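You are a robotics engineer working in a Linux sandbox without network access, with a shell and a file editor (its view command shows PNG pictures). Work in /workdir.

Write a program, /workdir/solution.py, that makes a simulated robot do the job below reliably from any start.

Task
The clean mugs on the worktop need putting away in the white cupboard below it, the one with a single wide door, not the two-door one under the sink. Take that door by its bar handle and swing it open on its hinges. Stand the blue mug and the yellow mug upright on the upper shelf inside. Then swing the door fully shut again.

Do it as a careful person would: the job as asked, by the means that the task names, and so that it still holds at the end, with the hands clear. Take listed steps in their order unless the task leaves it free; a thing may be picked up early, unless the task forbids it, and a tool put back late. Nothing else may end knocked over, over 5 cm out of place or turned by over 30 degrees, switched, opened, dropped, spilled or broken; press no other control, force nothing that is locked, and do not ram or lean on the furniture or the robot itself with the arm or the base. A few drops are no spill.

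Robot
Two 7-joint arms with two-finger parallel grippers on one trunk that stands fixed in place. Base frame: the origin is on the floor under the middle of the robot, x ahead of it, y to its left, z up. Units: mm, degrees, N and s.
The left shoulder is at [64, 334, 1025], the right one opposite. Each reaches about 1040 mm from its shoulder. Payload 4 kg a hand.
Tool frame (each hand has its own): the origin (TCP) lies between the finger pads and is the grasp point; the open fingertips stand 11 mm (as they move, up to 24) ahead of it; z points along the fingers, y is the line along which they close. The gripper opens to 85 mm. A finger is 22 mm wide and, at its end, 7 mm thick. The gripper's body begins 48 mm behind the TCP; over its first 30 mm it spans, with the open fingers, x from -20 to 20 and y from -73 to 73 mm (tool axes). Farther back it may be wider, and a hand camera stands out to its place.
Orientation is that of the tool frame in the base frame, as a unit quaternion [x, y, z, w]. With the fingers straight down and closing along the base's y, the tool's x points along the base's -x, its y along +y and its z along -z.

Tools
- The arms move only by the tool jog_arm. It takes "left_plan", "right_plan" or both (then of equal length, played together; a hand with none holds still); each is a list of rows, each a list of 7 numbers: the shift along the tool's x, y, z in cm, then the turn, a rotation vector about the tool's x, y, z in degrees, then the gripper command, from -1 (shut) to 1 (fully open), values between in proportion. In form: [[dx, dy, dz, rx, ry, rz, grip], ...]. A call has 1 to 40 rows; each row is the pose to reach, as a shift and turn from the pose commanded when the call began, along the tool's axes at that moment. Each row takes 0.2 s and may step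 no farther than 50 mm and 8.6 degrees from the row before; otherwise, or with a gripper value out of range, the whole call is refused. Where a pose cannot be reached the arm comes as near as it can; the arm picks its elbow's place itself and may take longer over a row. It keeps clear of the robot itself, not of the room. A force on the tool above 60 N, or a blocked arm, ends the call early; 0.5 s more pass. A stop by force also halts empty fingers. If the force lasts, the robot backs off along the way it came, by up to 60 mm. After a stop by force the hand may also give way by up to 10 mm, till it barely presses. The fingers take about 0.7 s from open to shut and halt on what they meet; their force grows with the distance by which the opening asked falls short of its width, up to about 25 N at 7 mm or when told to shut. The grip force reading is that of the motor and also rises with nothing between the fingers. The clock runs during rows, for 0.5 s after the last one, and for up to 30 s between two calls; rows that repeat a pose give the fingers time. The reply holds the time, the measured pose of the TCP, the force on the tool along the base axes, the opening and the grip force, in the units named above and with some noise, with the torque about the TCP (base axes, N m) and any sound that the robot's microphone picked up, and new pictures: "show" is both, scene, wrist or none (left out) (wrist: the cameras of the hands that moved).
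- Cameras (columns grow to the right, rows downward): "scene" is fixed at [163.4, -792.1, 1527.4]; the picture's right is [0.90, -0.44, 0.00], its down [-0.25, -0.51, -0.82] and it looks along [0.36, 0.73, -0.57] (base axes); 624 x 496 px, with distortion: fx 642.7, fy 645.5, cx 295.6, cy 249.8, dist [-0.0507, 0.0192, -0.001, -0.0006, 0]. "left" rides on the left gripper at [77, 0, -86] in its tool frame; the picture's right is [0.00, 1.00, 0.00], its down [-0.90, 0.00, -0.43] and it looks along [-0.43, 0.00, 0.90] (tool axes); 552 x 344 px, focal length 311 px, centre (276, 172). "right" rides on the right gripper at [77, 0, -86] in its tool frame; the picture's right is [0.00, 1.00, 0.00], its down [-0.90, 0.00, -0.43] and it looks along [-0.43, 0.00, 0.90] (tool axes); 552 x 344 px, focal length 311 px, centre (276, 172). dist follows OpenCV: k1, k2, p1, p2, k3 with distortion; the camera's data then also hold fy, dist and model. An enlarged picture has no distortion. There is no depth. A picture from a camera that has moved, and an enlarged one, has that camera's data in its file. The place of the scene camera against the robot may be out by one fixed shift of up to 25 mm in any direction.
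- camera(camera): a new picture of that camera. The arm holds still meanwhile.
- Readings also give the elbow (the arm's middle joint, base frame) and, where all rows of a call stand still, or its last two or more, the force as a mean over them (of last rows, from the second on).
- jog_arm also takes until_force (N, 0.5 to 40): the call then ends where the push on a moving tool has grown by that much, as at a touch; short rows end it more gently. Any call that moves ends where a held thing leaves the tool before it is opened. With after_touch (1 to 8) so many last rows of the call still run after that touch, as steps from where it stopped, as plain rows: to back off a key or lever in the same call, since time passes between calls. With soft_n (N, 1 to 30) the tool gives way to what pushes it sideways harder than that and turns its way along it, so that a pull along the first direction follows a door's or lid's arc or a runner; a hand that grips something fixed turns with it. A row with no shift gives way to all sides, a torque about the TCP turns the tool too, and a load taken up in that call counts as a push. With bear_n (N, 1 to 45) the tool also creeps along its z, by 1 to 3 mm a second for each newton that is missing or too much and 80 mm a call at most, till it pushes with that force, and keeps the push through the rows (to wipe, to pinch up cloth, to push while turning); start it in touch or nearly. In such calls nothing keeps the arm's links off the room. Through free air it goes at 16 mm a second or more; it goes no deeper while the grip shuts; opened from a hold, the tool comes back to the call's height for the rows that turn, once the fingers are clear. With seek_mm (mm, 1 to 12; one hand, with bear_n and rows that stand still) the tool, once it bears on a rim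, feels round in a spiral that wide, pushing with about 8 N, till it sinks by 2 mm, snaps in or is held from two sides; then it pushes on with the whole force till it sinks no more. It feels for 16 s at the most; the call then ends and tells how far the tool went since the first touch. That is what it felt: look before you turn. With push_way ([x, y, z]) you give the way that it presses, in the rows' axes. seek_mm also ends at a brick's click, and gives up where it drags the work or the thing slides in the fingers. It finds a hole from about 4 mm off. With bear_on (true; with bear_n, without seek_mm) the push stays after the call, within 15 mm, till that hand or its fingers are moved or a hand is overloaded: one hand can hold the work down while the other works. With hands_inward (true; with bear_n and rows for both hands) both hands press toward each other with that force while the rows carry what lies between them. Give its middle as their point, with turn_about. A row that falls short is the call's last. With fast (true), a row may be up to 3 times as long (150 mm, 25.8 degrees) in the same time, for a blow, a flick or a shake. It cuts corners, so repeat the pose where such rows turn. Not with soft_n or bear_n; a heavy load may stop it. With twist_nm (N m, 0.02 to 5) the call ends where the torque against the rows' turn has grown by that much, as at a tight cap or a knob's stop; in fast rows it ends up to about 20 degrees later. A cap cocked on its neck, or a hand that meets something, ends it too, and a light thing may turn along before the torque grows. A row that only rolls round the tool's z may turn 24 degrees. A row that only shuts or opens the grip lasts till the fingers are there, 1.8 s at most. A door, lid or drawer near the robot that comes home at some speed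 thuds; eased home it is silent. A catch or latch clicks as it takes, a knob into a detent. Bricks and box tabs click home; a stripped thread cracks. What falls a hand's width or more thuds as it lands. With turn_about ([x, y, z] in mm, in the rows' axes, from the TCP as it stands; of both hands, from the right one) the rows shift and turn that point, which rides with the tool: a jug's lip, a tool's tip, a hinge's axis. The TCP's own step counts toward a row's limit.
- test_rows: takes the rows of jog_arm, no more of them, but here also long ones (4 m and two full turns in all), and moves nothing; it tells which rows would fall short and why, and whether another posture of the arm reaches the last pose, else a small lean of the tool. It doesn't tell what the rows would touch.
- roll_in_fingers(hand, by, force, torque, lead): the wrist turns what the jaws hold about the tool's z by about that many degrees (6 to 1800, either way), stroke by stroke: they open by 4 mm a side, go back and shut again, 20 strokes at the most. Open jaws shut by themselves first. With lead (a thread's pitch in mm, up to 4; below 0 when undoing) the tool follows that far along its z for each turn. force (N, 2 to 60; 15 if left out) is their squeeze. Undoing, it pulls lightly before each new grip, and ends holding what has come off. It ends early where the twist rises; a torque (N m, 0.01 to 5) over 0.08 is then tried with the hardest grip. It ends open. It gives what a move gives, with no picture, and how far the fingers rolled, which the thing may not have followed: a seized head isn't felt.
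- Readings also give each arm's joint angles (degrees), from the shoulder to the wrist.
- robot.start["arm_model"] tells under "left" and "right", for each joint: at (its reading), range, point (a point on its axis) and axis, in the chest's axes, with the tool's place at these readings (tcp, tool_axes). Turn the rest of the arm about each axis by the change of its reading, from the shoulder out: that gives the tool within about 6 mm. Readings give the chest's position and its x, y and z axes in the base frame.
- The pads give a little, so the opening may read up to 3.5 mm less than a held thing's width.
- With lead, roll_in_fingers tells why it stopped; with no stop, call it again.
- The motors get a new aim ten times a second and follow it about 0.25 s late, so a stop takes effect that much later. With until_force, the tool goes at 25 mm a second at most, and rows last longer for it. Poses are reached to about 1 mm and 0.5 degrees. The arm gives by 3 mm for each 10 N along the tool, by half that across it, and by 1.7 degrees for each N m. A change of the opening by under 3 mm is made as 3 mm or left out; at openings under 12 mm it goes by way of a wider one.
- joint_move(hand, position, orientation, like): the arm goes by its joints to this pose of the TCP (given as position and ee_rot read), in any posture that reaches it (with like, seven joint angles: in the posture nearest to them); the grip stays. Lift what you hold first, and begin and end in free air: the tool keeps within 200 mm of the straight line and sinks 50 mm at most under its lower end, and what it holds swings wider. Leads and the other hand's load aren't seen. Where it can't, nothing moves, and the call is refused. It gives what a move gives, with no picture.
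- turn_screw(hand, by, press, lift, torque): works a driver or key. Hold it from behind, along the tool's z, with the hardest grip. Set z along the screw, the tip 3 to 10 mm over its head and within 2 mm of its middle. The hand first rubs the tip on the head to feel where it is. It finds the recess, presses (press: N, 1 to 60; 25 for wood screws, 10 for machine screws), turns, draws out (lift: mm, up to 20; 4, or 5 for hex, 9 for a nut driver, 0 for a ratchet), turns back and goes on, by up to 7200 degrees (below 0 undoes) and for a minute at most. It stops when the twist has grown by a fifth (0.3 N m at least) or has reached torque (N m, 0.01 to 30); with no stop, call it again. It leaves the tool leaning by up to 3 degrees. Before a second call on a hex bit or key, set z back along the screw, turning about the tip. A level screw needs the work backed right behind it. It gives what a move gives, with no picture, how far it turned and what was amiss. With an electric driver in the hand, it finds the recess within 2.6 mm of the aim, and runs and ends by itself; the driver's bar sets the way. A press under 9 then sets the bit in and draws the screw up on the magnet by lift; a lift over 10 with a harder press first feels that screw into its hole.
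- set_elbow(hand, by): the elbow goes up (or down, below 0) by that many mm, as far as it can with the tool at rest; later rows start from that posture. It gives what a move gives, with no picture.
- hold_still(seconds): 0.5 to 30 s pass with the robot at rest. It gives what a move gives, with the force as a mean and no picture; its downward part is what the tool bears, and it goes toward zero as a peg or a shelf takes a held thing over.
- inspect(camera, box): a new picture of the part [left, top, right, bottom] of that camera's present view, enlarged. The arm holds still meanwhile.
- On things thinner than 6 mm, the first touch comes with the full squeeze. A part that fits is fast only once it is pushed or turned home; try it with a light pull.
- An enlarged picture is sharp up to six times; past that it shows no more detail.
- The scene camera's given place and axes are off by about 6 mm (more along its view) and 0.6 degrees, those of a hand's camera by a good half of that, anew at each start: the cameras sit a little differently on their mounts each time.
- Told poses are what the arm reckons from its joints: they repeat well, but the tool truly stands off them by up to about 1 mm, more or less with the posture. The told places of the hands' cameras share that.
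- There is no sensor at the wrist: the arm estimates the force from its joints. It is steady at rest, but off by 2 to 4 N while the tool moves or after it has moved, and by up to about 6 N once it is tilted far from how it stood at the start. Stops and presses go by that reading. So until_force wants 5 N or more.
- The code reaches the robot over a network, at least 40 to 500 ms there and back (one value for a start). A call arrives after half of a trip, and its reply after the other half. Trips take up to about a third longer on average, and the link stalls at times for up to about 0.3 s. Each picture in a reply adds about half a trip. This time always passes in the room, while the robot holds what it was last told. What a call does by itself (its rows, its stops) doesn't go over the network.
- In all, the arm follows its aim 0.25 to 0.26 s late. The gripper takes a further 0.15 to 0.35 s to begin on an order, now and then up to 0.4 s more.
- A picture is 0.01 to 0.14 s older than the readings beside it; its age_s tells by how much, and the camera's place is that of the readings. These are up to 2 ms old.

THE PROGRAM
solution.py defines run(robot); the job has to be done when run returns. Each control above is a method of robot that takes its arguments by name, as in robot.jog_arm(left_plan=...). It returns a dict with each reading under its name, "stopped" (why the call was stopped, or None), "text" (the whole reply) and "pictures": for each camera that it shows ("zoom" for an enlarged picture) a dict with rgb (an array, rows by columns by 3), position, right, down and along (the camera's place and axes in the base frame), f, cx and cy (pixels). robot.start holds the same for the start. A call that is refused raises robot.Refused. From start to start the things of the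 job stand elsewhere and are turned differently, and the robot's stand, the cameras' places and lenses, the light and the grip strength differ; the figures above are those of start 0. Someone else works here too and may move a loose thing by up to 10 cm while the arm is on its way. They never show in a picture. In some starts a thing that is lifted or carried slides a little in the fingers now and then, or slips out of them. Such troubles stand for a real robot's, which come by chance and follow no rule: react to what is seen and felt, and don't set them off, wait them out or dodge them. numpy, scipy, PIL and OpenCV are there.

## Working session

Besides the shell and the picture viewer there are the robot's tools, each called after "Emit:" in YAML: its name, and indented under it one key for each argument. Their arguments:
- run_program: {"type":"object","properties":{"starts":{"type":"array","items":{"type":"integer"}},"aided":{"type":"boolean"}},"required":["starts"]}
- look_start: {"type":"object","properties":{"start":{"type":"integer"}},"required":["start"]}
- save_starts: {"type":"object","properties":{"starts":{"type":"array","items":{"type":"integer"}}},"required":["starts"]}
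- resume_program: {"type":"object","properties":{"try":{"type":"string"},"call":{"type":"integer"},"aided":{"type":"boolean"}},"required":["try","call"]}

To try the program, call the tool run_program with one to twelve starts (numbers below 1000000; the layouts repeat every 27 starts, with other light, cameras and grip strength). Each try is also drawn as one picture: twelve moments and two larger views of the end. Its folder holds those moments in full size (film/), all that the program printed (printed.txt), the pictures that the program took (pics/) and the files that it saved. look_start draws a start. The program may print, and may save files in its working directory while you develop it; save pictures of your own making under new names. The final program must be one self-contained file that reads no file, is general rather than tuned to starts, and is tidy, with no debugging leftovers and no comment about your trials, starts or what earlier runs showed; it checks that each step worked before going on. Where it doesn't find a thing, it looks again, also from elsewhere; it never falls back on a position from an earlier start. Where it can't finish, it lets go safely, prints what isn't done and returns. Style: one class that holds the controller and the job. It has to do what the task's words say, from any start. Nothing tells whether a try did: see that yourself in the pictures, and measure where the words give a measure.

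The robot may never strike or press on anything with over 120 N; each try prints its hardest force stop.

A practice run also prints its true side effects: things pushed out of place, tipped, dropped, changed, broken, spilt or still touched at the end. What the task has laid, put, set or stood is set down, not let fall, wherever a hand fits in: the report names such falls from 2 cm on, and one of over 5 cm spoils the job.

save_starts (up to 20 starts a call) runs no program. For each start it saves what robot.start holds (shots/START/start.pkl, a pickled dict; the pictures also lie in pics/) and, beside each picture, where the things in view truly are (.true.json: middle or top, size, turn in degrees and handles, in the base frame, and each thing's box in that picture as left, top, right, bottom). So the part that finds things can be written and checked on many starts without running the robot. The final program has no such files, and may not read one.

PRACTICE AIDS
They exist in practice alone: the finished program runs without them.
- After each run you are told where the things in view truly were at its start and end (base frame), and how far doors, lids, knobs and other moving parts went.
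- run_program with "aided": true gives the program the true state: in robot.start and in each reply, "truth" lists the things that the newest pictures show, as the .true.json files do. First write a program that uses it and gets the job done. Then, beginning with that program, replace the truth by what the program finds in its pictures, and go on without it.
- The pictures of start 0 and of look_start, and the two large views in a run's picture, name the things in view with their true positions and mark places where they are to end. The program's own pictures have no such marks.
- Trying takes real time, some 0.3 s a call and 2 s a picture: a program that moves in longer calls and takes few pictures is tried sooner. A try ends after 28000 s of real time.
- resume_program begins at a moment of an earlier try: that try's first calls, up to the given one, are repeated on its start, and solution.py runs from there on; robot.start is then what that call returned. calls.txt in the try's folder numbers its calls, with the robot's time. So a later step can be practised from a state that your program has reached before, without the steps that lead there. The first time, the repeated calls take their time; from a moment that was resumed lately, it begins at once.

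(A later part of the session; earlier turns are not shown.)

```bash
cd /workdir; ls; ls dev; wc -l dev/*.py; cat dev/p1_head.py
```

```text
dev
pics
runs
shots
solution.py
start0
base.py
dbg.py
e1.py
e2.py
e3.py
geo.py
log.py
m.png
m1.py
m2.png
m2.py
mont.py
offplan.py
p1_head.py
p2_truth.py
p3_job.py
s1.png
s2.png
sheet.py
sol_truth.py
tab.py
why.py
   71 dev/base.py
   26 dev/dbg.py
   24 dev/e1.py
   22 dev/e2.py
   23 dev/e3.py
   31 dev/geo.py
   37 dev/log.py
   30 dev/m1.py
   19 dev/m2.py
    8 dev/mont.py
   22 dev/offplan.py
  335 dev/p1_head.py
   39 dev/p2_truth.py
  337 dev/p3_job.py
   11 dev/sheet.py
  711 dev/sol_truth.py
   13 dev/tab.py
   10 dev/why.py
 1769 total
"""Put the blue and the yellow mug on the upper shelf of the single-door cupboard.

Units are mm, degrees and N. Poses are 4 x 4 matrices in the cupboard frame: its origin is on the
floor under the hinge, x points into the cupboard, y along the shut door and z up. Where that frame
and the mugs lie is found in the pictures; only the shapes of the things are given here.
"""
import itertools
from types import SimpleNamespace

import cv2
import numpy as np
from scipy import ndimage, optimize
from scipy.spatial.transform import Rotation


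class MugStower:
    """The controller of both arms, and the job."""

    class Trouble(Exception):
        """A step did not work."""

    HANDS = ("left", "right")
    COLOURS = ("blue", "yellow")

    # The cupboard.
    WORKTOP, UNDERSIDE, OVERHANG, COUNTER_END = 910.0, 870.0, 38.0, -25.0
    DOOR_WIDTH, DOOR_THICKNESS, DOOR_BOTTOM, DOOR_TOP = 596.0, 18.0, 152.0, 868.0
    BAR, BAR_ENDS, BAR_RADIUS, BAR_GRIP = (-38.0, 560.0), (661.0, 831.0), 6.0, 795.0
    SHELF_FRONT, INNER_WALLS = 27.0, (38.0, 572.0)
    # Boxes (least corner, greatest corner) that the arms keep out of.
    KEEP_OUT = (
        ((-38, -30, 868), (620, 2500, 910)),      # worktop
        ((18, -30, 848), (620, 2500, 870)),       # rail under it
        ((0, -30, 0), (620, 38, 870)),            # side of the cupboard at the hinge
        ((0, 572, 0), (620, 2500, 870)),          # other side, and the next cupboards
        ((-46, 680, 0), (0, 2500, 870)),          # their handles
        ((260, -30, 910), (620, 2500, 1130)),     # things at the back of the worktop
        ((95, 420, 910), (620, 2500, 1060)),      # things by the sink
        ((-800, -700, 0), (800, -90, 885)),       # ironing board
        ((-800, -700, 0), (800, -140, 1040)),     # things on it
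    )

    # A mug: its frame is in the middle of its foot, with x toward the handle.
    MUG_RADIUS, MUG_HEIGHT, MUG_OPENING = 39.3, 95.0, 37.3
    MUG_HANDLE = ((39, 75), (46, 80), (52, 81.5), (62, 76), (69, 67), (72.5, 56), (69, 39),
                  (57, 23), (48, 17), (39, 17))

    # The robot: its plate and posts in the base frame, and balls (x, y, z, radius) in the tool
    # frame that cover the hand and one open finger.
    BODY = (((-100, -465, 690), (165, 465, 740)), ((-70, -30, 740), (-10, 30, 1600)))
    HAND_BALLS = ((0, 0, -100, 42), (0, 0, -150, 42), (0, 0, -200, 44), (0, 0, -255, 50),
                  (-45, 0, -92, 20), (-45, 0, -115, 20), (83, 0, -99, 22), (55, 0, -120, 15),
                  (60, 25, -158, 28), (60, -25, -158, 28))
    FINGER_BALLS = ((0, 47, 2, 12), (0, 52, -20, 14), (0, 59, -42, 16), (0, 57, -70, 18),
                    (0, 28, -62, 20))
    FULL_OPENING = 85.0
    # Bearings of the arm to choose from: how far the elbow leans, and which way the wrist bends.
    BEARINGS = ((0, 40), (0, -40), (-30, 40), (30, 40), (-30, -40), (30, -40))
    PARKED = (-15.0, -12.0, 0.0, 80.0, 0.0, 105.0, 0.0)

    def __init__(self, robot):
        self.robot = robot
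        self.state = robot.start
        self.opening = {hand: self.FULL_OPENING for hand in self.HANDS}
        self.cupboard = np.eye(4)      # the cupboard frame in the base frame
        self.door_angle = 0.0
        self.door_plan = None
        self.shelf = None              # height of the upper shelf
        self.mugs = {}                 # colour: pose, as last seen
        self.stowed = set()
        self.holding = None            # the plan of the mug that is in a hand
        self.lens_fix = {hand: np.eye(4) for hand in self.HANDS}

    # ---------------------------------------------------------------- geometry

    @staticmethod
    def pose(place=(0, 0, 0), yaw=0.0, pitch=0.0, roll=0.0):
        matrix = np.eye(4)
        matrix[:3, :3] = Rotation.from_euler("ZYX", (yaw, pitch, roll), degrees=True).as_matrix()
        matrix[:3, 3] = place
        return matrix

    @classmethod
    def hand_pose(cls, place, heading, tilt):
        """Fingers point along the heading, tilted down from level, with the camera on top."""
        return cls.pose(place, heading, tilt - 90.0, 180.0)

    @classmethod
    def backed_off(cls, pose, distance):
        return pose @ cls.pose((0, 0, -distance))

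    @classmethod
    def raised(cls, pose, height):
        return cls.pose((0, 0, height)) @ pose

    @staticmethod
    def placed(pose, points):
        """Points given in the frame of the pose (or of a stack of poses), seen from outside."""
        return np.asarray(points, float) @ np.swapaxes(pose[..., :3, :3], -1, -2) + pose[..., None, :3, 3]

    @staticmethod
    def wrapped(angle):
        return (angle + 180.0) % 360.0 - 180.0

    @staticmethod
    def yaw_of(pose):
        return np.degrees(np.arctan2(pose[1, 0], pose[0, 0]))

    @staticmethod
    def lean_of(pose):
        return np.degrees(np.arccos(np.clip(pose[2, 2], -1, 1)))

    @staticmethod
    def box_distance(points, box):
        low, high = np.asarray(box, float)
        outside = np.abs(points - (low + high) / 2) - (high - low) / 2
        return np.linalg.norm(np.maximum(outside, 0), axis=-1) + np.minimum(outside.max(axis=-1), 0)

    @staticmethod
    def interpolated(routes, pace, turn=6.5):
        """Even steps along routes (count, waypoints, 4, 4), and for each step the leg it is on."""
        steps, legs = [], []
        for leg in range(routes.shape[1] - 1):
            first, last = routes[:, leg], routes[:, leg + 1]
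            shift = last[:, :3, 3] - first[:, :3, 3]
            twist = Rotation.from_matrix(last[:, :3, :3] @ first[:, :3, :3].swapaxes(1, 2)).as_rotvec()
            count = int(np.ceil(max(1, np.linalg.norm(shift, axis=1).max() / pace,
                                    np.degrees(np.linalg.norm(twist, axis=1).max()) / turn)))
            for share in np.arange(1, count + 1) / count:
                step = first.copy()
                step[:, :3, :3] = Rotation.from_rotvec(twist * share).as_matrix() @ first[:, :3, :3]
                step[:, :3, 3] += shift * share
                steps.append(step)
                legs.append(leg)
        return np.stack(steps, axis=1), np.array(legs)

    # ---------------------------------------------------------------- arm model and clearance

    def joints(self, hand):
        return np.array(self.state[hand + "_joint angles"], float)

    def tool(self, hand):
        pose = np.eye(4)
        pose[:3, :3] = Rotation.from_quat(self.state[hand + "_ee_rot"]).as_matrix()
        pose[:3, 3] = self.state[hand + "_position"]
        return np.linalg.inv(self.cupboard) @ pose

    def force(self, hand):
        return self.cupboard[:3, :3].T @ np.array(self.state[hand + "_ft_force"], float)

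    def chain(self, hand, postures):
        """Tool poses, joint points and joint axes for postures (count, 7)."""
        model = self.robot.start["arm_model"][hand]
        chest = self.pose(self.robot.start["chest position"])
        link = np.tile(np.linalg.inv(self.cupboard) @ chest, (len(postures), 1, 1))
        points, axes = [], []
        for point, axis, change in zip(np.array(model["point"]), np.array(model["axis"]),
                                       np.radians(postures - model["at"]).T):
            points.append(link[:, :3, :3] @ point + link[:, :3, 3])
            axes.append(link[:, :3, :3] @ axis)
            joint = np.tile(np.eye(4), (len(postures), 1, 1))
            joint[:, :3, :3] = Rotation.from_rotvec(change[:, None] * axis).as_matrix()
            joint[:, :3, 3] = point - joint[:, :3, :3] @ point
            link = link @ joint
        tool = self.pose(model["tcp"])
        tool[:3, :3] = Rotation.from_matrix(np.transpose(model["tool_axes"])).as_matrix()
        return link @ tool, np.stack(points, axis=1), np.stack(axes, axis=1)

    def solved(self, hand, postures, goals, rounds, keep_swivel=False):
        """The postures, moved toward the goal poses by the least joint motion, as the arm does."""
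        low, high = np.transpose(self.robot.start["arm_model"][hand]["range"])
        lever = 300.0
        for _ in range(rounds):
            tools, points, axes = self.chain(hand, postures)
            twist = Rotation.from_matrix(goals[:, :3, :3] @ tools[:, :3, :3].swapaxes(1, 2)).as_rotvec()
            error = np.hstack([(goals[:, :3, 3] - tools[:, :3, 3]) / lever, twist])
            jacobian = np.dstack([np.cross(axes, tools[:, None, :3, 3] - points) / lever, axes])
            if keep_swivel:
                jacobian[:, 2] = 0
            normal = jacobian.swapaxes(1, 2) @ jacobian + 1e-3 * np.eye(6)
            change = np.degrees(jacobian @ np.linalg.solve(normal, error[..., None]))[..., 0]
            change /= np.maximum(1, np.abs(change).max(axis=1, keepdims=True) / 15)
            postures = np.clip(postures + change, low, high)
        return postures

    def first_postures(self, hand, routes, bearings):
        """Postures at the start of the routes from which the arm ends them with the given bearings."""
        model = self.robot.start["arm_model"][hand]
        swivels, bends = np.transpose(bearings)
        wrists = self.placed(self.cupboard @ routes[:, -1], [(0, 0, -310)])[:, 0] - model["point"][1]
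        postures = np.tile((0.0, 40.0, 0.0, 85.0, 0.0, 0.0, 0.0), (len(routes), 1))
        postures[:, 0] = np.degrees(np.arctan2(wrists[:, 1], wrists[:, 0])) * model["axis"][0][2] + swivels
        postures[:, 2], postures[:, 5] = swivels, bends
        postures = self.solved(hand, postures, routes[:, -1], 30, keep_swivel=True)
        for goals in self.interpolated(routes[:, ::-1], 40.0)[0].swapaxes(0, 1):
            postures = self.solved(hand, postures, goals, 3)
        return postures

    def balls(self, hand, postures, opening):
        """Centres and radii of balls that cover the arm, with a reserve for the elbow's play."""
        tools, points, _ = self.chain(hand, postures)
        shoulder, elbow, wrist = points[:, 1], points[:, 3], points[:, 5]
        arm = [shoulder + (elbow - shoulder) * share for share in (0.45, 0.65, 0.85)]
        arm += [elbow + (wrist - elbow) * share for share in np.linspace(0, 1, 6)]
        finger = np.array(self.FINGER_BALLS, float)
        finger[:, 1] -= (self.FULL_OPENING - opening) / 2 * np.array([1, 1, 0.85, 0.4, 0.3])
        grip = np.vstack([self.HAND_BALLS, finger, finger * (1, -1, 1, 1)])
        centres = np.hstack([np.stack(arm, axis=1), self.placed(tools, grip[:, :3])])
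        return centres, np.r_[70, 75, 80, 80, 75, 70, 65, 62, 60, grip[:, 3]]

    def distance_to_robot(self, hand, points):
        """Distance to the robot's plate and posts and to the arm of the other hand."""
        in_base = self.placed(self.cupboard, points)
        found = [self.box_distance(in_base, box) for box in self.BODY]
        for side in self.HANDS:
            x, y, _ = self.robot.start["arm_model"][side]["point"][0]
            found.append(self.box_distance(in_base, ((x, y, 740), (x, y, 1025))) - 58)
        other = self.HANDS[hand == "left"]
        centres, radii = self.balls(other, self.joints(other)[None], self.FULL_OPENING)
        for centre, radius in zip(centres[0], np.minimum(radii, 55)):
            found.append(np.linalg.norm(points - centre, axis=-1) - radius)
        return np.min(found, axis=0)

    def distance_to_loose(self, points, door_angles, but):
        """Distance of points (count, balls, 3) to the door and to the mugs but the one named."""
        turns = Rotation.from_euler("z", np.reshape(door_angles, (-1, 1)), degrees=True).as_matrix()
        on_door = points @ turns
        found = [self.box_distance(on_door, ((0, 0, self.DOOR_BOTTOM),
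                                             (self.DOOR_THICKNESS, self.DOOR_WIDTH, self.DOOR_TOP)))]
        for colour, mug in self.mugs.items():
            if colour != but:
                local = self.placed(np.linalg.inv(mug), points)
                round_body = np.stack([np.hypot(local[..., 0], local[..., 1]), local[..., 2]], axis=-1)
                found.append(self.box_distance(round_body, ((-self.MUG_RADIUS, 0),
                                                            (self.MUG_RADIUS, self.MUG_HEIGHT))))
                found.append(self.box_distance(local, ((0, -7, 12), (77, 7, 86))))
        return np.min(found, axis=0)

    def leeway(self, hand, postures, opening, door_angles=None, but=None):
        """Room left at each posture: mm to the nearest obstacle, or as much to a joint's end."""
        centres, radii = self.balls(hand, postures, opening)
        door_angles = self.door_angle if door_angles is None else door_angles
        distance = np.minimum(self.distance_to_robot(hand, centres),
                              self.distance_to_loose(centres, door_angles, but))
        boxes = list(self.KEEP_OUT)
        if self.shelf is not None:
            boxes.append(((self.SHELF_FRONT, 0, 0), (620, self.DOOR_WIDTH, self.shelf)))
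        for box in boxes:
            distance = np.minimum(distance, self.box_distance(centres, box))
        low, high = np.transpose(self.robot.start["arm_model"][hand]["range"])
        low[3] = 14.0                   # an elbow straighter than this is at the end of its reach
        slack = np.minimum(postures - low, high - postures).min(axis=1)
        return np.minimum((distance - radii).min(axis=1), 3 * slack)

    def rehearse(self, hand, postures, routes, opening, but=None, door_angles=None, grips=None):
        """Play routes in the model. Gives the leeway on each leg, and the last postures.

        door_angles is the door's angle at each waypoint; grips are poses of a held mug in the tool.
        """
        steps, legs = self.interpolated(routes, 40.0)
        angles = np.full(len(legs), self.door_angle)
        if door_angles is not None:
            for leg in set(legs):
                angles[legs == leg] = np.linspace(*door_angles[leg:leg + 2], np.sum(legs == leg) + 1)[1:]
        room = np.full((len(routes), routes.shape[1] - 1), np.inf)
        for goals, leg, angle in zip(steps.swapaxes(0, 1), legs, angles):
            before, postures = postures, self.solved(hand, postures, goals, 3)
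            tools = self.chain(hand, postures)[0]
            miss = np.abs(self.placed(tools, 100 * np.eye(3)) - self.placed(goals, 100 * np.eye(3)))
            found = [room[:, leg], self.leeway(hand, postures, opening, angle, but),
                     40 - 10 * miss.max(axis=(1, 2)), 2 * (40 - np.abs(postures - before).max(axis=1))]
            if grips is not None:
                centres = self.placed(goals @ grips, ((0, 0, 25), (0, 0, 70), (55, 0, 52)))
                found.append((self.distance_to_loose(centres, angle, but) - (45, 45, 25)).min(axis=1))
            room[:, leg] = np.min(found, axis=0)
        return room, postures

    # ---------------------------------------------------------------- moving

    def jog(self, hand, rows, **options):
        command = 2 * self.opening[hand] / self.FULL_OPENING - 1
        plan = [[*map(float, row), command] for row in rows]
        self.state = self.robot.jog_arm(**{hand + "_plan": plan}, **options)
        return self.state["stopped"]

    def glide(self, hand, route, pace=40.0, start=None, **options):
        """Move the tool through the poses in straight lines. Gives why it stopped early, if so.

        start is the pose last commanded, where a load keeps the tool off it.
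        """
        here = self.tool(hand) if start is None else start
        steps = self.interpolated(np.array([[here, *route]]), pace)[0][0]
        for first in range(0, len(steps), 40):
            part = np.linalg.inv(here) @ steps[first:first + 40]
            turns = Rotation.from_matrix(part[:, :3, :3]).as_rotvec(degrees=True)
            stopped = self.jog(hand, np.hstack([part[:, :3, 3] / 10, turns]), **options)
            if stopped:
                return stopped
            here = here @ part[-1]
        return None

    def travel(self, hand, route, pace=40.0):
        """Glide through free air, and check that the tool arrived."""
        stopped = self.glide(hand, route, pace)
        if stopped or np.linalg.norm(self.tool(hand)[:3, 3] - route[-1][:3, 3]) > 12:
            raise self.Trouble(f"the {hand} hand did not arrive: {stopped or 'out of reach'}")

    def set_opening(self, hand, opening):
        self.opening[hand] = opening
        self.jog(hand, np.zeros((2, 6)))
        return self.state[hand + "_grip_width"]

    def take_posture(self, hand, posture):
        """Go by the joints to a posture high above the furniture, by way of parking if need be."""
        if np.abs(self.joints(hand) - posture).max() < 3:
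            return
        way = np.linspace(self.joints(hand), posture, 20)
        stages = [posture]
        if self.leeway(hand, way, self.opening[hand])[2:-2].min() < 10:
            stages.insert(0, np.array(self.PARKED))
        for stage in stages:
            goal = self.cupboard @ self.chain(hand, stage[None])[0][0]
            self.state = self.robot.joint_move(
                hand=hand, position=goal[:3, 3].tolist(), like=stage.tolist(),
                orientation=Rotation.from_matrix(goal[:3, :3]).as_quat().tolist())
            if self.state["stopped"]:
                raise self.Trouble(f"the {hand} arm was stopped: {self.state['stopped']}")

    def park(self, hand):
        self.take_posture(hand, np.array(self.PARKED))

    def gate(self, pose):
        """The pose above the given one, from which the arm may move freely by its joints."""
        return self.raised(pose, max(40.0, 1130.0 - pose[2, 3]))
```

```bash
cd /workdir; cat dev/p3_job.py
```

```text
    # ---------------------------------------------------------------- the door

    def on_bar(self, style, angle):
        """The tool's pose on the bar. It starts flat under the worktop and steepens once clear."""
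        share = np.clip((angle - 5.0) / 30.0, 0, 1)
        heading = style.shut_skew + (style.open_skew - style.shut_skew) * share
        hold = self.hand_pose((*self.BAR, self.BAR_GRIP), heading, 30.0 + (style.tilt - 30.0) * share)
        return self.pose(yaw=angle) @ hold

    def bar_views(self, style):
        """Two poses from which the hand's camera sees the bar, from either side."""
        return [self.pose((0, side, 0)) @ self.backed_off(self.on_bar(style, 0), 100) for side in (-55, 55)]

    def widest_door_angle(self, hand):
        """The door swings toward the robot and has to stop short of it."""
        angles = np.arange(0.0, 83.0)
        rim = [(x, y, z) for x, y in (self.BAR, (0, self.DOOR_WIDTH), (self.DOOR_THICKNESS, self.DOOR_WIDTH))
               for z in (720, 830)]
        points = self.placed(np.array([self.pose(yaw=angle) for angle in angles]), rim)
        free = np.minimum.accumulate(self.distance_to_robot(hand, points).min(axis=1)) > 25
        return angles[free].max(initial=0.0)

    def plan_door(self):
        """Choose the hand and the way of holding the bar that open the door widest."""
        plans = []
        for hand in self.HANDS:
            styles = [SimpleNamespace(hand=hand, shut_skew=shut, open_skew=wide, tilt=tilt, bearing=bearing)
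                      for shut, wide, tilt, bearing in itertools.product(
                          (0, -15, 15), (0, -15, 15), (70, 80, 88), self.BEARINGS)]
            angles = np.linspace(0, self.widest_door_angle(hand), 25)
            routes = []
            for style in styles:
                views, shut = self.bar_views(style), self.on_bar(style, 0)
                routes.append([self.gate(views[0]), *views, self.backed_off(shut, 90), shut])
            routes = np.array(routes)
            firsts = self.first_postures(hand, routes, [style.bearing for style in styles])
            approach, postures = self.rehearse(hand, firsts, routes, 45.0)
            arcs = np.array([[self.on_bar(style, angle) for angle in angles] for style in styles])
            swing, _ = self.rehearse(hand, postures, arcs, 25.0, door_angles=angles)
            room = np.minimum.accumulate(np.c_[approach.min(axis=1), swing], axis=1)
            for style, first, along in zip(styles, firsts, room):
                if along[0] >= 8:
                    last = np.flatnonzero(along >= 8)[-1]
                    style.posture, style.angle = first, angles[last]
                    style.merit = (style.angle + 0.5 * min(along[last], 20) + 0.1 * np.minimum(along, 20).mean()
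                                   - 0.05 * (abs(style.shut_skew) + abs(style.open_skew)))
                    plans.append(style)
        if not plans or max(plan.angle for plan in plans) < 45:
            raise self.Trouble("no arm can swing the door")
        return max(plans, key=lambda plan: plan.merit)

    def grip_bar(self, plan):
        """From just before the bar, close the fingers on it. Tells whether they hold it."""
        hold = self.on_bar(plan, self.door_angle)
        stopped = self.glide(plan.hand, [hold], 10.0, until_force=12)
        if not stopped and abs(self.set_opening(plan.hand, 0.0) - 2 * self.BAR_RADIUS) < 4:
            return True
        self.leave_bar(plan)
        return False

    def leave_bar(self, plan):
        self.set_opening(plan.hand, 45.0)
        self.travel(plan.hand, [self.backed_off(self.tool(plan.hand), 90)], 20.0)

    def swing_door(self, plan, goal):
        """Lead the held bar along its arc, and fit the hinge to where the bar leads the hand."""
        hand = plan.hand
        aim = self.cupboard @ self.tool(hand)
        while abs(goal - self.door_angle) > 0.01:
            reach = 3.0 if self.door_angle < 2 else 12.0
            angle = self.door_angle + np.clip(goal - self.door_angle, -reach, reach)
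            arc = [self.on_bar(plan, a) for a in np.linspace(self.door_angle, angle, 5)[1:]]
            stopped = self.glide(hand, arc, 4.0 if reach < 5 else 16.0, np.linalg.inv(self.cupboard) @ aim)
            if abs(self.state[hand + "_grip_width"] - 2 * self.BAR_RADIUS) > 6:
                raise self.Trouble("the bar left the fingers")
            place = self.tool(hand)[:2, 3]
            if stopped:
                self.door_angle = np.degrees(np.arctan2(place[1], place[0]) - np.arctan2(*self.BAR[::-1]))
                raise self.Trouble(f"the door stuck: {stopped}")
            aim, self.door_angle = self.cupboard @ arc[-1], angle
            astray = place * (1 - np.hypot(*self.BAR) / np.hypot(*place))
            self.cupboard = self.cupboard @ self.pose((*astray, 0))
        return np.linalg.inv(self.cupboard) @ aim

    def open_door(self):
        plan = self.door_plan = self.plan_door()
        hand = plan.hand
        self.take_posture(hand, plan.posture)
        self.measure_cupboard(hand, self.bar_views(plan))
        self.opening[hand] = 45.0
        self.travel(hand, [self.backed_off(self.on_bar(plan, 0), 90)])
        if not self.grip_bar(plan):
            raise self.Trouble("the fingers missed the bar")
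        plan.shut = self.cupboard @ self.tool(hand)
        self.swing_door(plan, plan.angle)
        self.leave_bar(plan)
        self.check_door(hand)
        self.travel(hand, [self.gate(self.tool(hand))])
        plan.posture = self.joints(hand)
        self.park(hand)

    def shut_door(self):
        plan = self.door_plan
        hand = plan.hand
        self.park(self.HANDS[hand == "left"])
        self.take_posture(hand, plan.posture)
        self.opening[hand] = 45.0
        self.travel(hand, [self.backed_off(self.on_bar(plan, self.door_angle), 90)])
        self.check_door(hand)
        if not self.grip_bar(plan):
            raise self.Trouble("the fingers missed the bar")
        aim = self.swing_door(plan, 1.5)
        self.glide(hand, [self.pose((12, 0, 0)) @ self.on_bar(plan, 0)], 3.0, aim, until_force=20)
        self.door_angle = 0.0
        self.leave_bar(plan)
        self.check_door(hand)
        view = self.bar_views(plan)[0]
        self.travel(hand, [view, self.gate(view)])
        self.park(hand)

    # ---------------------------------------------------------------- the mugs

    def body_grasps(self, mug):
        """Grasps round the body, with the handle ahead of the fingertips or under the palm."""
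        grasps = []
        for heading in np.arange(-75.0, 76.0, 5.0):
            off = abs(self.wrapped(self.yaw_of(mug) - heading))
            if off <= 54:
                ways = [(tilt, 34.0, 0.3 * max(0, off - 35) + 0.2 * (30 - tilt)) for tilt in (30.0, 20.0)]
            elif off >= 156:
                ways = [(40.0, 22.0, 8 + 0.3 * (180 - off))]
            else:
                ways = []
            for tilt, depth, cost in ways:
                axis = self.pose(mug[:3, 3] + (0, 0, self.MUG_HEIGHT - depth), heading)
                grasps.append(SimpleNamespace(pose=axis @ self.hand_pose((-2, 0, 0), 0, tilt), heading=heading,
                                              cost=cost, opening=self.FULL_OPENING, width=(72, 83)))
        return grasps

    def rim_grasps(self, mug):
        """Pinches of the wall, on the side away from the handle."""
        grasps = []
        for heading in np.arange(-70.0, 71.0, 10.0):
            side = -np.sign(self.wrapped(self.yaw_of(mug) - heading)) or 1.0
            for tilt, depth, cost in ((45.0, 9.0, 0.0), (35.0, 3.0, 6.0)):
                axis = self.pose(mug[:3, 3] + (0, 0, self.MUG_HEIGHT - depth), heading)
                grasps.append(SimpleNamespace(pose=axis @ self.hand_pose((0, 34 * side, 0), 0, tilt),
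                                              heading=heading, cost=cost, opening=36.0, width=(4, 22)))
        return grasps

    def ways_to_shelf(self, hand, mug, heading):
        """Routes of the mug to places on the shelf, each with its cost."""
        yaw, outside, depth = self.yaw_of(mug), -140.0, 125.0
        for lift, y, facing, slant in itertools.product(
                (30.0, 125.0), (170.0, 245.0, 320.0, 395.0, 470.0), (-30.0, -10.0, 10.0, 30.0), (0, 1)):
            turned = yaw + facing - heading
            entry = y - 0.6 * np.tan(np.radians(facing)) * (depth - outside)
            level = mug[2, 3] + lift
            drawn = (self.pose((outside, entry, level), turned) if slant
                     else self.pose((outside, mug[1, 3], level), yaw))
            route = [self.raised(mug, lift), drawn, self.pose((outside, entry, level - 30), turned),
                     self.pose((outside, entry, self.shelf + 45), turned),
                     self.pose((depth, y, self.shelf + 40), turned), self.pose((depth, y, self.shelf), turned)]
            if not self.stowed and y == 320.0:
                continue                # the first mug leaves the middle free for the second
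            yield route, 0.05 * lift + 0.03 * abs(facing)

    def ways_to_turn(self, hand, mug, heading):
        """Routes that set the mug back on the worktop with its handle turned away from the arm."""
        shoulder = self.chain(hand, self.joints(hand)[None])[1][0, 1]
        places = [mug[:2, 3]] + [(45.0, y) for y in (70.0, 130.0, 190.0, 250.0)]
        for (x, y), facing in itertools.product(places, np.arange(-70.0, 71.0, 10.0)):
            turned = self.yaw_of(mug) + facing - heading
            away = np.degrees(np.arctan2(y - shoulder[1], x - shoulder[0])) * 0.7
            goal = self.pose((x, y, self.WORKTOP), turned)
            yield ([self.raised(mug, 18), self.raised(goal, 18), goal],
                   0.4 * max(30, abs(self.wrapped(turned - away))) + 0.01 * np.hypot(*(mug[:2, 3] - (x, y))))

    def way_out(self, tool):
        """The poses by which the open hand leaves a mug and rises clear of the furniture."""
        route = [self.backed_off(tool, 110)]
        if tool[2, 3] < self.UNDERSIDE:
            route.append(self.pose((-150 - route[0][0, 3], 0, 0)) @ route[0])
        return route + [self.gate(route[-1])]

    def plan_picks(self, hand, colour, grasps):
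        """The best few ways for this hand to come at the mug."""
        picks = [SimpleNamespace(hand=hand, colour=colour, grasp=grasp, bearing=bearing)
                 for grasp in grasps for bearing in self.BEARINGS]
        standoffs = [self.backed_off(pick.grasp.pose, 110) for pick in picks]
        routes = np.array([[self.gate(pose), pose, pick.grasp.pose] for pose, pick in zip(standoffs, picks)])
        firsts = self.first_postures(hand, routes, [pick.bearing for pick in picks])
        room, lasts = self.rehearse(hand, firsts, routes, grasps[0].opening, but=colour)
        for pick, first, last, least in zip(picks, firsts, lasts, room.min(axis=1)):
            pick.posture, pick.at_mug, pick.room = first, last, least
            pick.grip = np.linalg.inv(pick.grasp.pose) @ self.mugs[colour]
            pick.cost = pick.grasp.cost + 0.05 * abs(pick.grasp.heading) + 0.02 * abs(pick.bearing[0])
        picks = [pick for pick in picks if pick.room >= 5]
        return sorted(picks, key=lambda pick: pick.cost - min(pick.room, 20))[:12]

    def plan_transfer(self, colour, grasps, ways):
        """The best hand, grasp and route for a mug, or None."""
        mug, best = self.mugs[colour], None
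        for hand in self.HANDS if grasps else ():
            plans = [SimpleNamespace(**{**vars(pick), "route": route, "cost": pick.cost + cost})
                     for pick in self.plan_picks(hand, colour, grasps)
                     for route, cost in ways(hand, mug, pick.grasp.heading)]
            plans.sort(key=lambda plan: plan.cost - min(plan.room, 20))
            while plans and (best is None or min(plans[0].room, 20) - plans[0].cost > best.merit + 1):
                batch, plans = plans[:120], plans[120:]
                grips = np.array([plan.grip for plan in batch])
                carries = np.array([[mug, *plan.route] for plan in batch]) @ np.linalg.inv(grips)[:, None]
                carrying, ends = self.rehearse(hand, np.array([plan.at_mug for plan in batch]), carries,
                                               grasps[0].opening, but=colour, grips=grips)
                exits = np.array([[tool, *self.way_out(tool)] for tool in carries[:, -1]])
                leaving, _ = self.rehearse(hand, ends, exits, grasps[0].opening, but=colour)
                for plan, least in zip(batch, np.c_[carrying, leaving].min(axis=1)):
                    plan.room = min(plan.room, least)
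                    plan.merit = min(plan.room, 20) - plan.cost
                    if plan.room >= 5 and (best is None or plan.merit > best.merit):
                        best = plan
        return best

    def pick_up(self, plan):
        """Approach the mug, looking again on the way, and grip it. Tells whether it is held."""
        hand, colour = plan.hand, plan.colour
        planned = self.mugs[colour]
        self.take_posture(hand, plan.posture)
        self.opening[hand] = plan.grasp.opening
        grasp = plan.grasp.pose
        for distance, pace in ((110, 30.0), (60, 15.0), (0, 8.0)):
            stopped = self.glide(hand, [self.backed_off(grasp, distance)], pace,
                                 **({} if distance > 100 else {"until_force": 10}))
            seen = None if stopped else self.see_mug(hand, colour, self.mugs[colour])
            if seen is not None:
                self.mugs[colour] = seen
            if (seen is None or np.linalg.norm(seen[:3, 3] - planned[:3, 3]) > 15
                    or abs(self.wrapped(self.yaw_of(seen) - self.yaw_of(planned))) > 15):
                break
            grasp = self.pose(seen[:3, 3] - planned[:3, 3]) @ plan.grasp.pose
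        else:
            if plan.grasp.width[0] < self.set_opening(hand, 0.0) < plan.grasp.width[1]:
                plan.grip = np.linalg.inv(self.tool(hand)) @ seen
                self.holding = plan
                return True
            self.set_opening(hand, plan.grasp.opening)
        back = self.backed_off(self.tool(hand), 110 - distance)
        self.travel(hand, [back, self.gate(back)], 25.0)
        return False

    def still_held(self, plan):
        """Look at the mug in the hand, and note how it sits there now."""
        if self.state[plan.hand + "_grip_width"] < plan.grasp.width[0]:
            return False
        grip = self.see_grip(plan)
        if grip is not None:
            plan.grip = grip
        return True

    def carry(self, plan):
        """Take the held mug along its route and set it down. Tells whether it got there."""
        hand = plan.hand
        for waypoint in plan.route[:-1]:
            stopped = self.glide(hand, [waypoint @ np.linalg.inv(plan.grip)], 25.0)
            if not self.still_held(plan):
                return False
            if stopped:
                raise self.Trouble(f"the {plan.colour} mug met something: {stopped}")
        return self.set_down(plan, plan.route[-1])

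    def set_down(self, plan, goal):
        """Lower the held mug, upright, until the surface bears it."""
        hand = plan.hand
        for _ in range(5):
            touched = self.glide(hand, [self.raised(goal, -10) @ np.linalg.inv(plan.grip)], 5.0, until_force=8)
            if not self.still_held(plan):
                return False
            mug = self.tool(hand) @ plan.grip
            if self.lean_of(mug) > 4:
                self.glide(hand, [self.raised(goal, 15) @ np.linalg.inv(plan.grip)], 8.0)
            elif touched and abs(mug[2, 3] - goal[2, 3]) < 7:
                return True
        raise self.Trouble(f"the {plan.colour} mug would not stand")

    def let_go(self, plan):
        """Open the fingers, withdraw, and see whether the mug stands where it was set."""
        hand, colour = plan.hand, plan.colour
        expected = self.tool(hand) @ plan.grip
        self.set_opening(hand, plan.grasp.opening)
        self.holding = None
        route = self.way_out(self.tool(hand))
        self.travel(hand, route[:1], 12.0)
        surface = self.shelf if expected[2, 3] < self.UNDERSIDE else self.WORKTOP
        seen = self.see_mug(hand, colour, self.pose((*expected[:2, 3], surface), self.yaw_of(expected)))
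        self.mugs.pop(colour)
        if seen is not None:
            self.mugs[colour] = seen
            if surface == self.shelf:
                self.stowed.add(colour)
        self.travel(hand, route[1:])

    def next_plan(self, colours):
        """A mug that can go straight to the shelf; failing that, one to be turned first."""
        for grasps, ways in ((self.body_grasps, self.ways_to_shelf), (self.rim_grasps, self.ways_to_turn)):
            plans = [self.plan_transfer(colour, grasps(self.mugs[colour]), ways) for colour in colours]
            if any(plans):
                return max(filter(None, plans), key=lambda plan: plan.merit)
        raise self.Trouble("no arm can take the " + " or the ".join(colours) + " mug")

    def stow_mugs(self):
        hand = self.HANDS[self.door_plan.hand == "left"]
        self.measure_shelf(hand)
        for _ in range(10):
            waiting = [colour for colour in self.COLOURS if colour not in self.stowed]
            if not waiting:
                return
            self.find_mugs(hand, waiting)
            self.park(hand)
            plan = self.next_plan(waiting)
            hand = plan.hand
            if self.pick_up(plan):
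                self.carry(plan)
                self.let_go(plan)
        raise self.Trouble("too many attempts")

    def run(self):
        self.find_cupboard()
        for hand in self.HANDS:
            self.park(hand)
        self.open_door()
        self.stow_mugs()
        self.shut_door()
        self.park(self.door_plan.hand)


def run(robot):
    MugStower(robot).run()
```

```bash
cd /workdir; cat dev/p2_truth.py dev/log.py dev/geo.py dev/offplan.py dev/mont.py
```

```text
    def _truth(self, name):
        return [t for t in self.state['truth'] if t['name']==name]
    def _mugs(self):
        out=[]
        for t in self._truth('mug'):
            out.append((np.linalg.inv(self.cupboard)@self.pose(t['centre'],t['yaw'])@self.pose((-19,0,-47.3)),t['tilt']))
        return out
    def find_cupboard(self):
        t=self._truth('laundry counter cupboard door')[0]; d=np.array(t['handles'][0])-t['pivot']
        self.cupboard=self.pose((*t['pivot'][:2],0),np.degrees(np.arctan2(d[1],d[0]))-93.88)
        for c,(m,_) in zip(self.COLOURS,self._mugs()): self.mugs[c]=m
    def measure_cupboard(self,hand,views):
        for v in views:
            self.travel(hand,[v]); self.state=self.robot.camera(camera=hand)
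    def check_door(self,hand): self.state=self.robot.camera(camera=hand)
    def _view(self,hand,views):
        bs=[b for v in views for b in self.BEARINGS]; views=np.repeat(views,6,axis=0)
        routes=np.array([[self.gate(v),v] for v in views]); firsts=self.first_postures(hand,routes,bs)
        room,_=self.rehearse(hand,firsts,routes,85.)
        k=np.argmax(np.minimum(room[:,0],25)-0.01*np.arange(len(views)))
        self.take_posture(hand,firsts[k]); self.opening[hand]=85.; self.travel(hand,[views[k]]); self.state=self.robot.camera(camera=hand)
    def measure_shelf(self,hand):
        self._view(hand,np.array([self.hand_pose((-150,y,z),h,25) for z in (760,850) for y in (330,400) for h in (0,15,-15,30,-30)]))
        print('shelf',[t for t in self.state['truth'] if 'shelf' in t['name'] or t.get('centre',[0,0,999])[2]<860 and 'door' not in t['name']])
        self.shelf=520.; self.travel(hand,[self.gate(self.tool(hand))])
    def find_mugs(self,hand,colours):
        self._view(hand,np.array([self.hand_pose((x,y,1130),h,30) for x in (-60,-120) for y in (180,250) for h in (0,15,-15,30,-30)]))
        ms=[m for m,_ in self._mugs() if m[2,3]>880]
        for c in colours: self.mugs[c]=min(ms,key=lambda m:np.linalg.norm(m[:3,3]-self.mugs[c][:3,3])) if c in self.mugs else ms[-1]
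    def see_mug(self,hand,colour,guess):
        self.state=self.robot.camera(camera=hand)
        m,t=min(self._mugs(),key=lambda m:np.linalg.norm(m[0][:3,3]-guess[:3,3]))
        return m if t<5 else None
    def see_grip(self,plan):
        self.state=self.robot.camera(camera=plan.hand); guess=self.tool(plan.hand)@plan.grip
        m,t=min(self._mugs(),key=lambda m:np.linalg.norm(m[0][:3,3]-guess[:3,3]))
        print('   in hand: shift',(m[:3,3]-guess[:3,3]).round(1),'yaw %.0f'%self.wrapped(self.yaw_of(m)-self.yaw_of(guess)),'tilt',t,'w',self.state[plan.hand+'_grip_width'])
        return None



import pickle as _pk, time as _tm
np.set_printoptions(precision=1,suppress=True,linewidth=200)
class _Proxy:
    def __init__(s,robot): s._r=robot; s.start=robot.start; s.Refused=robot.Refused; s.n=0; s.log=[('start',{},robot.start)]
    def __getattr__(s,name):
        f=getattr(s._r,name)
        def call(**kw):
            s.n+=1
            try: r=f(**kw)
            except s.Refused as e: print(s.n,name,'REFUSED',e); raise
            s.log.append((name,kw,r))
            h=kw.get('hand') or ('left' if 'left_plan' in kw else 'right' if 'right_plan' in kw else None)
            if h and name!='test_rows':
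                extra=[l for l in r['text'].split('\n') if not l.startswith(('left_','right_','time','chest','left joints','right joints'))]
                print('  ',s.n,name[:3],h[0],'t',r['time'],'p',r[h+'_position'],'F',r[h+'_ft_force'],'w',r[h+'_grip_width'],'q',[round(v) for v in r[h+'_joint angles']],' | '.join(extra)[:160])
            return r
        return call
def _trace(name):
    f=getattr(MugStower,name,None)
    if f is None: return
    def g(self,*a,**k):
        t=_tm.process_time(); print('>',name,*[x for x in a if isinstance(x,(str,list)) and len(str(x))<40]); r=f(self,*a,**k)
        if isinstance(r,SimpleNamespace):
            d={k:(np.round(v,1) if isinstance(v,(float,np.ndarray)) else v) for k,v in vars(r).items() if k not in('route','grip','grasp','pick')}
            if hasattr(r,'grasp'): d.update(heading=r.grasp.heading,opening=r.grasp.opening,gcost=round(r.grasp.cost,1),goal=r.route[-1][:3,3].round(),lift=r.route[0][2,3])
            print('<',name,' '.join(f'{k}={v}' for k,v in d.items()),'cpu %.1f'%(_tm.process_time()-t))
        elif isinstance(r,np.ndarray) and r.shape==(4,4): print('<',name,r[:3,3],'yaw %.1f lean %.1f'%(self.yaw_of(r),self.lean_of(r)))
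        elif r is not None: print('<',name,r)
        return r
    setattr(MugStower,name,g)
for _n in 'find_cupboard measure_cupboard plan_door open_door shut_door check_door measure_shelf find_mugs next_plan pick_up carry set_down let_go see_mug withdraw'.split(): _trace(_n)
def run(robot):
    p=_Proxy(robot)
    try: MugStower(p).run()
    finally: _pk.dump(p.log,open('log.pkl','wb'))
import pickle,json,numpy as np,cv2
def load(s): return pickle.load(open(f'/workdir/shots/{s}/start.pkl','rb'))
def truth(s):
    th={}
    for c in ('scene','left','right'):
        for t in json.load(open(f'/workdir/shots/{s}/pics/000_{c}.true.json'))['things']:
            th[(t['name'],tuple(t['centre']))]=t
    return list(th.values())
def loadpic(path):
    p=json.load(open(path.replace('.png','.json')))
    p={k:(np.array(v) if isinstance(v,list) else v) for k,v in p.items()}
    p['rgb']=cv2.imread(path)[:,:,::-1].copy()
    return p
def K(p): return np.array([[p['f'],0,p['cx']],[0,p.get('fy',p['f']),p['cy']],[0,0,1.]])
def Rm(p): return np.array([p['right'],p['down'],p['along']],float)
def ray(p,uv):
    uv=np.array(uv,float).reshape(-1,1,2)
    n=cv2.undistortPoints(uv,K(p),np.array(p.get('dist',np.zeros(5)),float)).reshape(-1,2)
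    return np.c_[n,np.ones(len(n))]@Rm(p)
def onplane(p,uv,n,d):
    r=ray(p,uv); n=np.array(n,float); t=(d-np.dot(p['position'],n))/(r@n)
    return p['position']+r*t[:,None]
def onz(p,uv,z): return onplane(p,uv,[0,0,1],z)
def proj(p,X):
    X=(np.array(X,float).reshape(-1,3)-p['position'])@Rm(p).T
    return cv2.projectPoints(X,np.zeros(3),np.zeros(3),K(p),np.array(p.get('dist',np.zeros(5)),float))[0].reshape(-1,2)
def tri(ps,uvs):
    A=np.zeros((3,3));b=np.zeros(3)
    for p,uv in zip(ps,uvs):
        r=ray(p,uv)[0];r/=np.linalg.norm(r);M=np.eye(3)-np.outer(r,r);A+=M;b+=M@p['position']
    return np.linalg.solve(A,b)
import sys,time; sys.path.insert(0,'/workdir/dev')
from geo import load,truth
import numpy as np
from sol_truth import MugStower
np.set_printoptions(precision=0,suppress=True,linewidth=200)
for s in map(int,sys.argv[1:]):
    class R: start=load(s)
    R.start['truth']=truth(s)
    m=MugStower(R); m.state=dict(R.start); m.find_cupboard()
    for h in m.HANDS: m.state[h+'_joint angles']=m.PARKED
    t=time.time(); p=m.plan_door(); m.door_angle=p.angle; m.shelf=520.
    print(s,m.cupboard[:2,3],'door',p.hand,'%.0f/%.0f'%(p.angle,m.widest_door_angle(p.hand)),p.shut_skew,p.open_skew,p.tilt,p.bearing,p.posture,'merit %.0f'%p.merit,'%.1fs'%(time.time()-t))
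    for i in range(5):
        w=[c for c in m.COLOURS if c not in m.stowed]
        if not w: break
        t=time.time()
        try: p=m.next_plan(w)
        except m.Trouble as e: print('   FAIL',e); break
        g=m.mugs[p.colour]
        print('    ',p.colour,g[:2,3],'yaw %.0f'%m.yaw_of(g),p.hand,'open',p.grasp.opening,'head',p.grasp.heading,'gcost %.0f'%p.grasp.cost,'room %.0f'%p.room,'lift',p.route[0][2,3].round(),'to',p.route[-1][:3,3],'%.0f'%m.yaw_of(p.route[-1]),'%.1fs'%(time.time()-t))
        m.mugs[p.colour]=p.route[-1]
        if p.route[-1][2,3]<600: m.stowed.add(p.colour)
import sys,cv2,numpy as np,os
out,n=sys.argv[1],int(sys.argv[2]); ims=[cv2.imread(f) for f in sys.argv[3:]]
H=max(i.shape[0] for i in ims);W=max(i.shape[1] for i in ims)
L=[]
for i,f in zip(ims,sys.argv[3:]):
    c=np.zeros((H,W,3),np.uint8);c[:i.shape[0],:i.shape[1]]=i;cv2.putText(c,os.path.basename(f)[:-4],(4,16),0,0.55,(0,0,255),1);L.append(c)
while len(L)%n:L.append(np.zeros_like(L[0]))
cv2.imwrite(out,np.vstack([np.hstack(L[i:i+n]) for i in range(0,len(L),n)]))
```

```bash
cd /workdir; sed -i 's/self.state=self.robot.camera(camera=hand)/self.state={**self.state,**self.robot.camera(camera=hand)}/g; s/self.state=self.robot.camera(camera=plan.hand)/self.state={**self.state,**self.robot.camera(camera=plan.hand)}/g' dev/p2_truth.py
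python - <<'E'
s=open('/workdir/dev/log.py').read()
s=s.replace("np.set_printoptions","""import builtins as _b
_T=open('trace.txt','w')
def print(*a):
    _b.print(*a,file=_T,flush=True)
    if not str(a[0]).startswith(('  ','>','<')): _b.print(*a)
np.set_printoptions""",1)
s=s.replace("print(s.n,name,'REFUSED',e)","print('REFUSED',s.n,name,e)")
open('/workdir/dev/log.py','w').write(s)
E
cat dev/p1_head.py dev/p2_truth.py dev/p3_job.py dev/log.py > solution.py; python -c "import ast;ast.parse(open('solution.py').read())"
```

```text
(no output)
```

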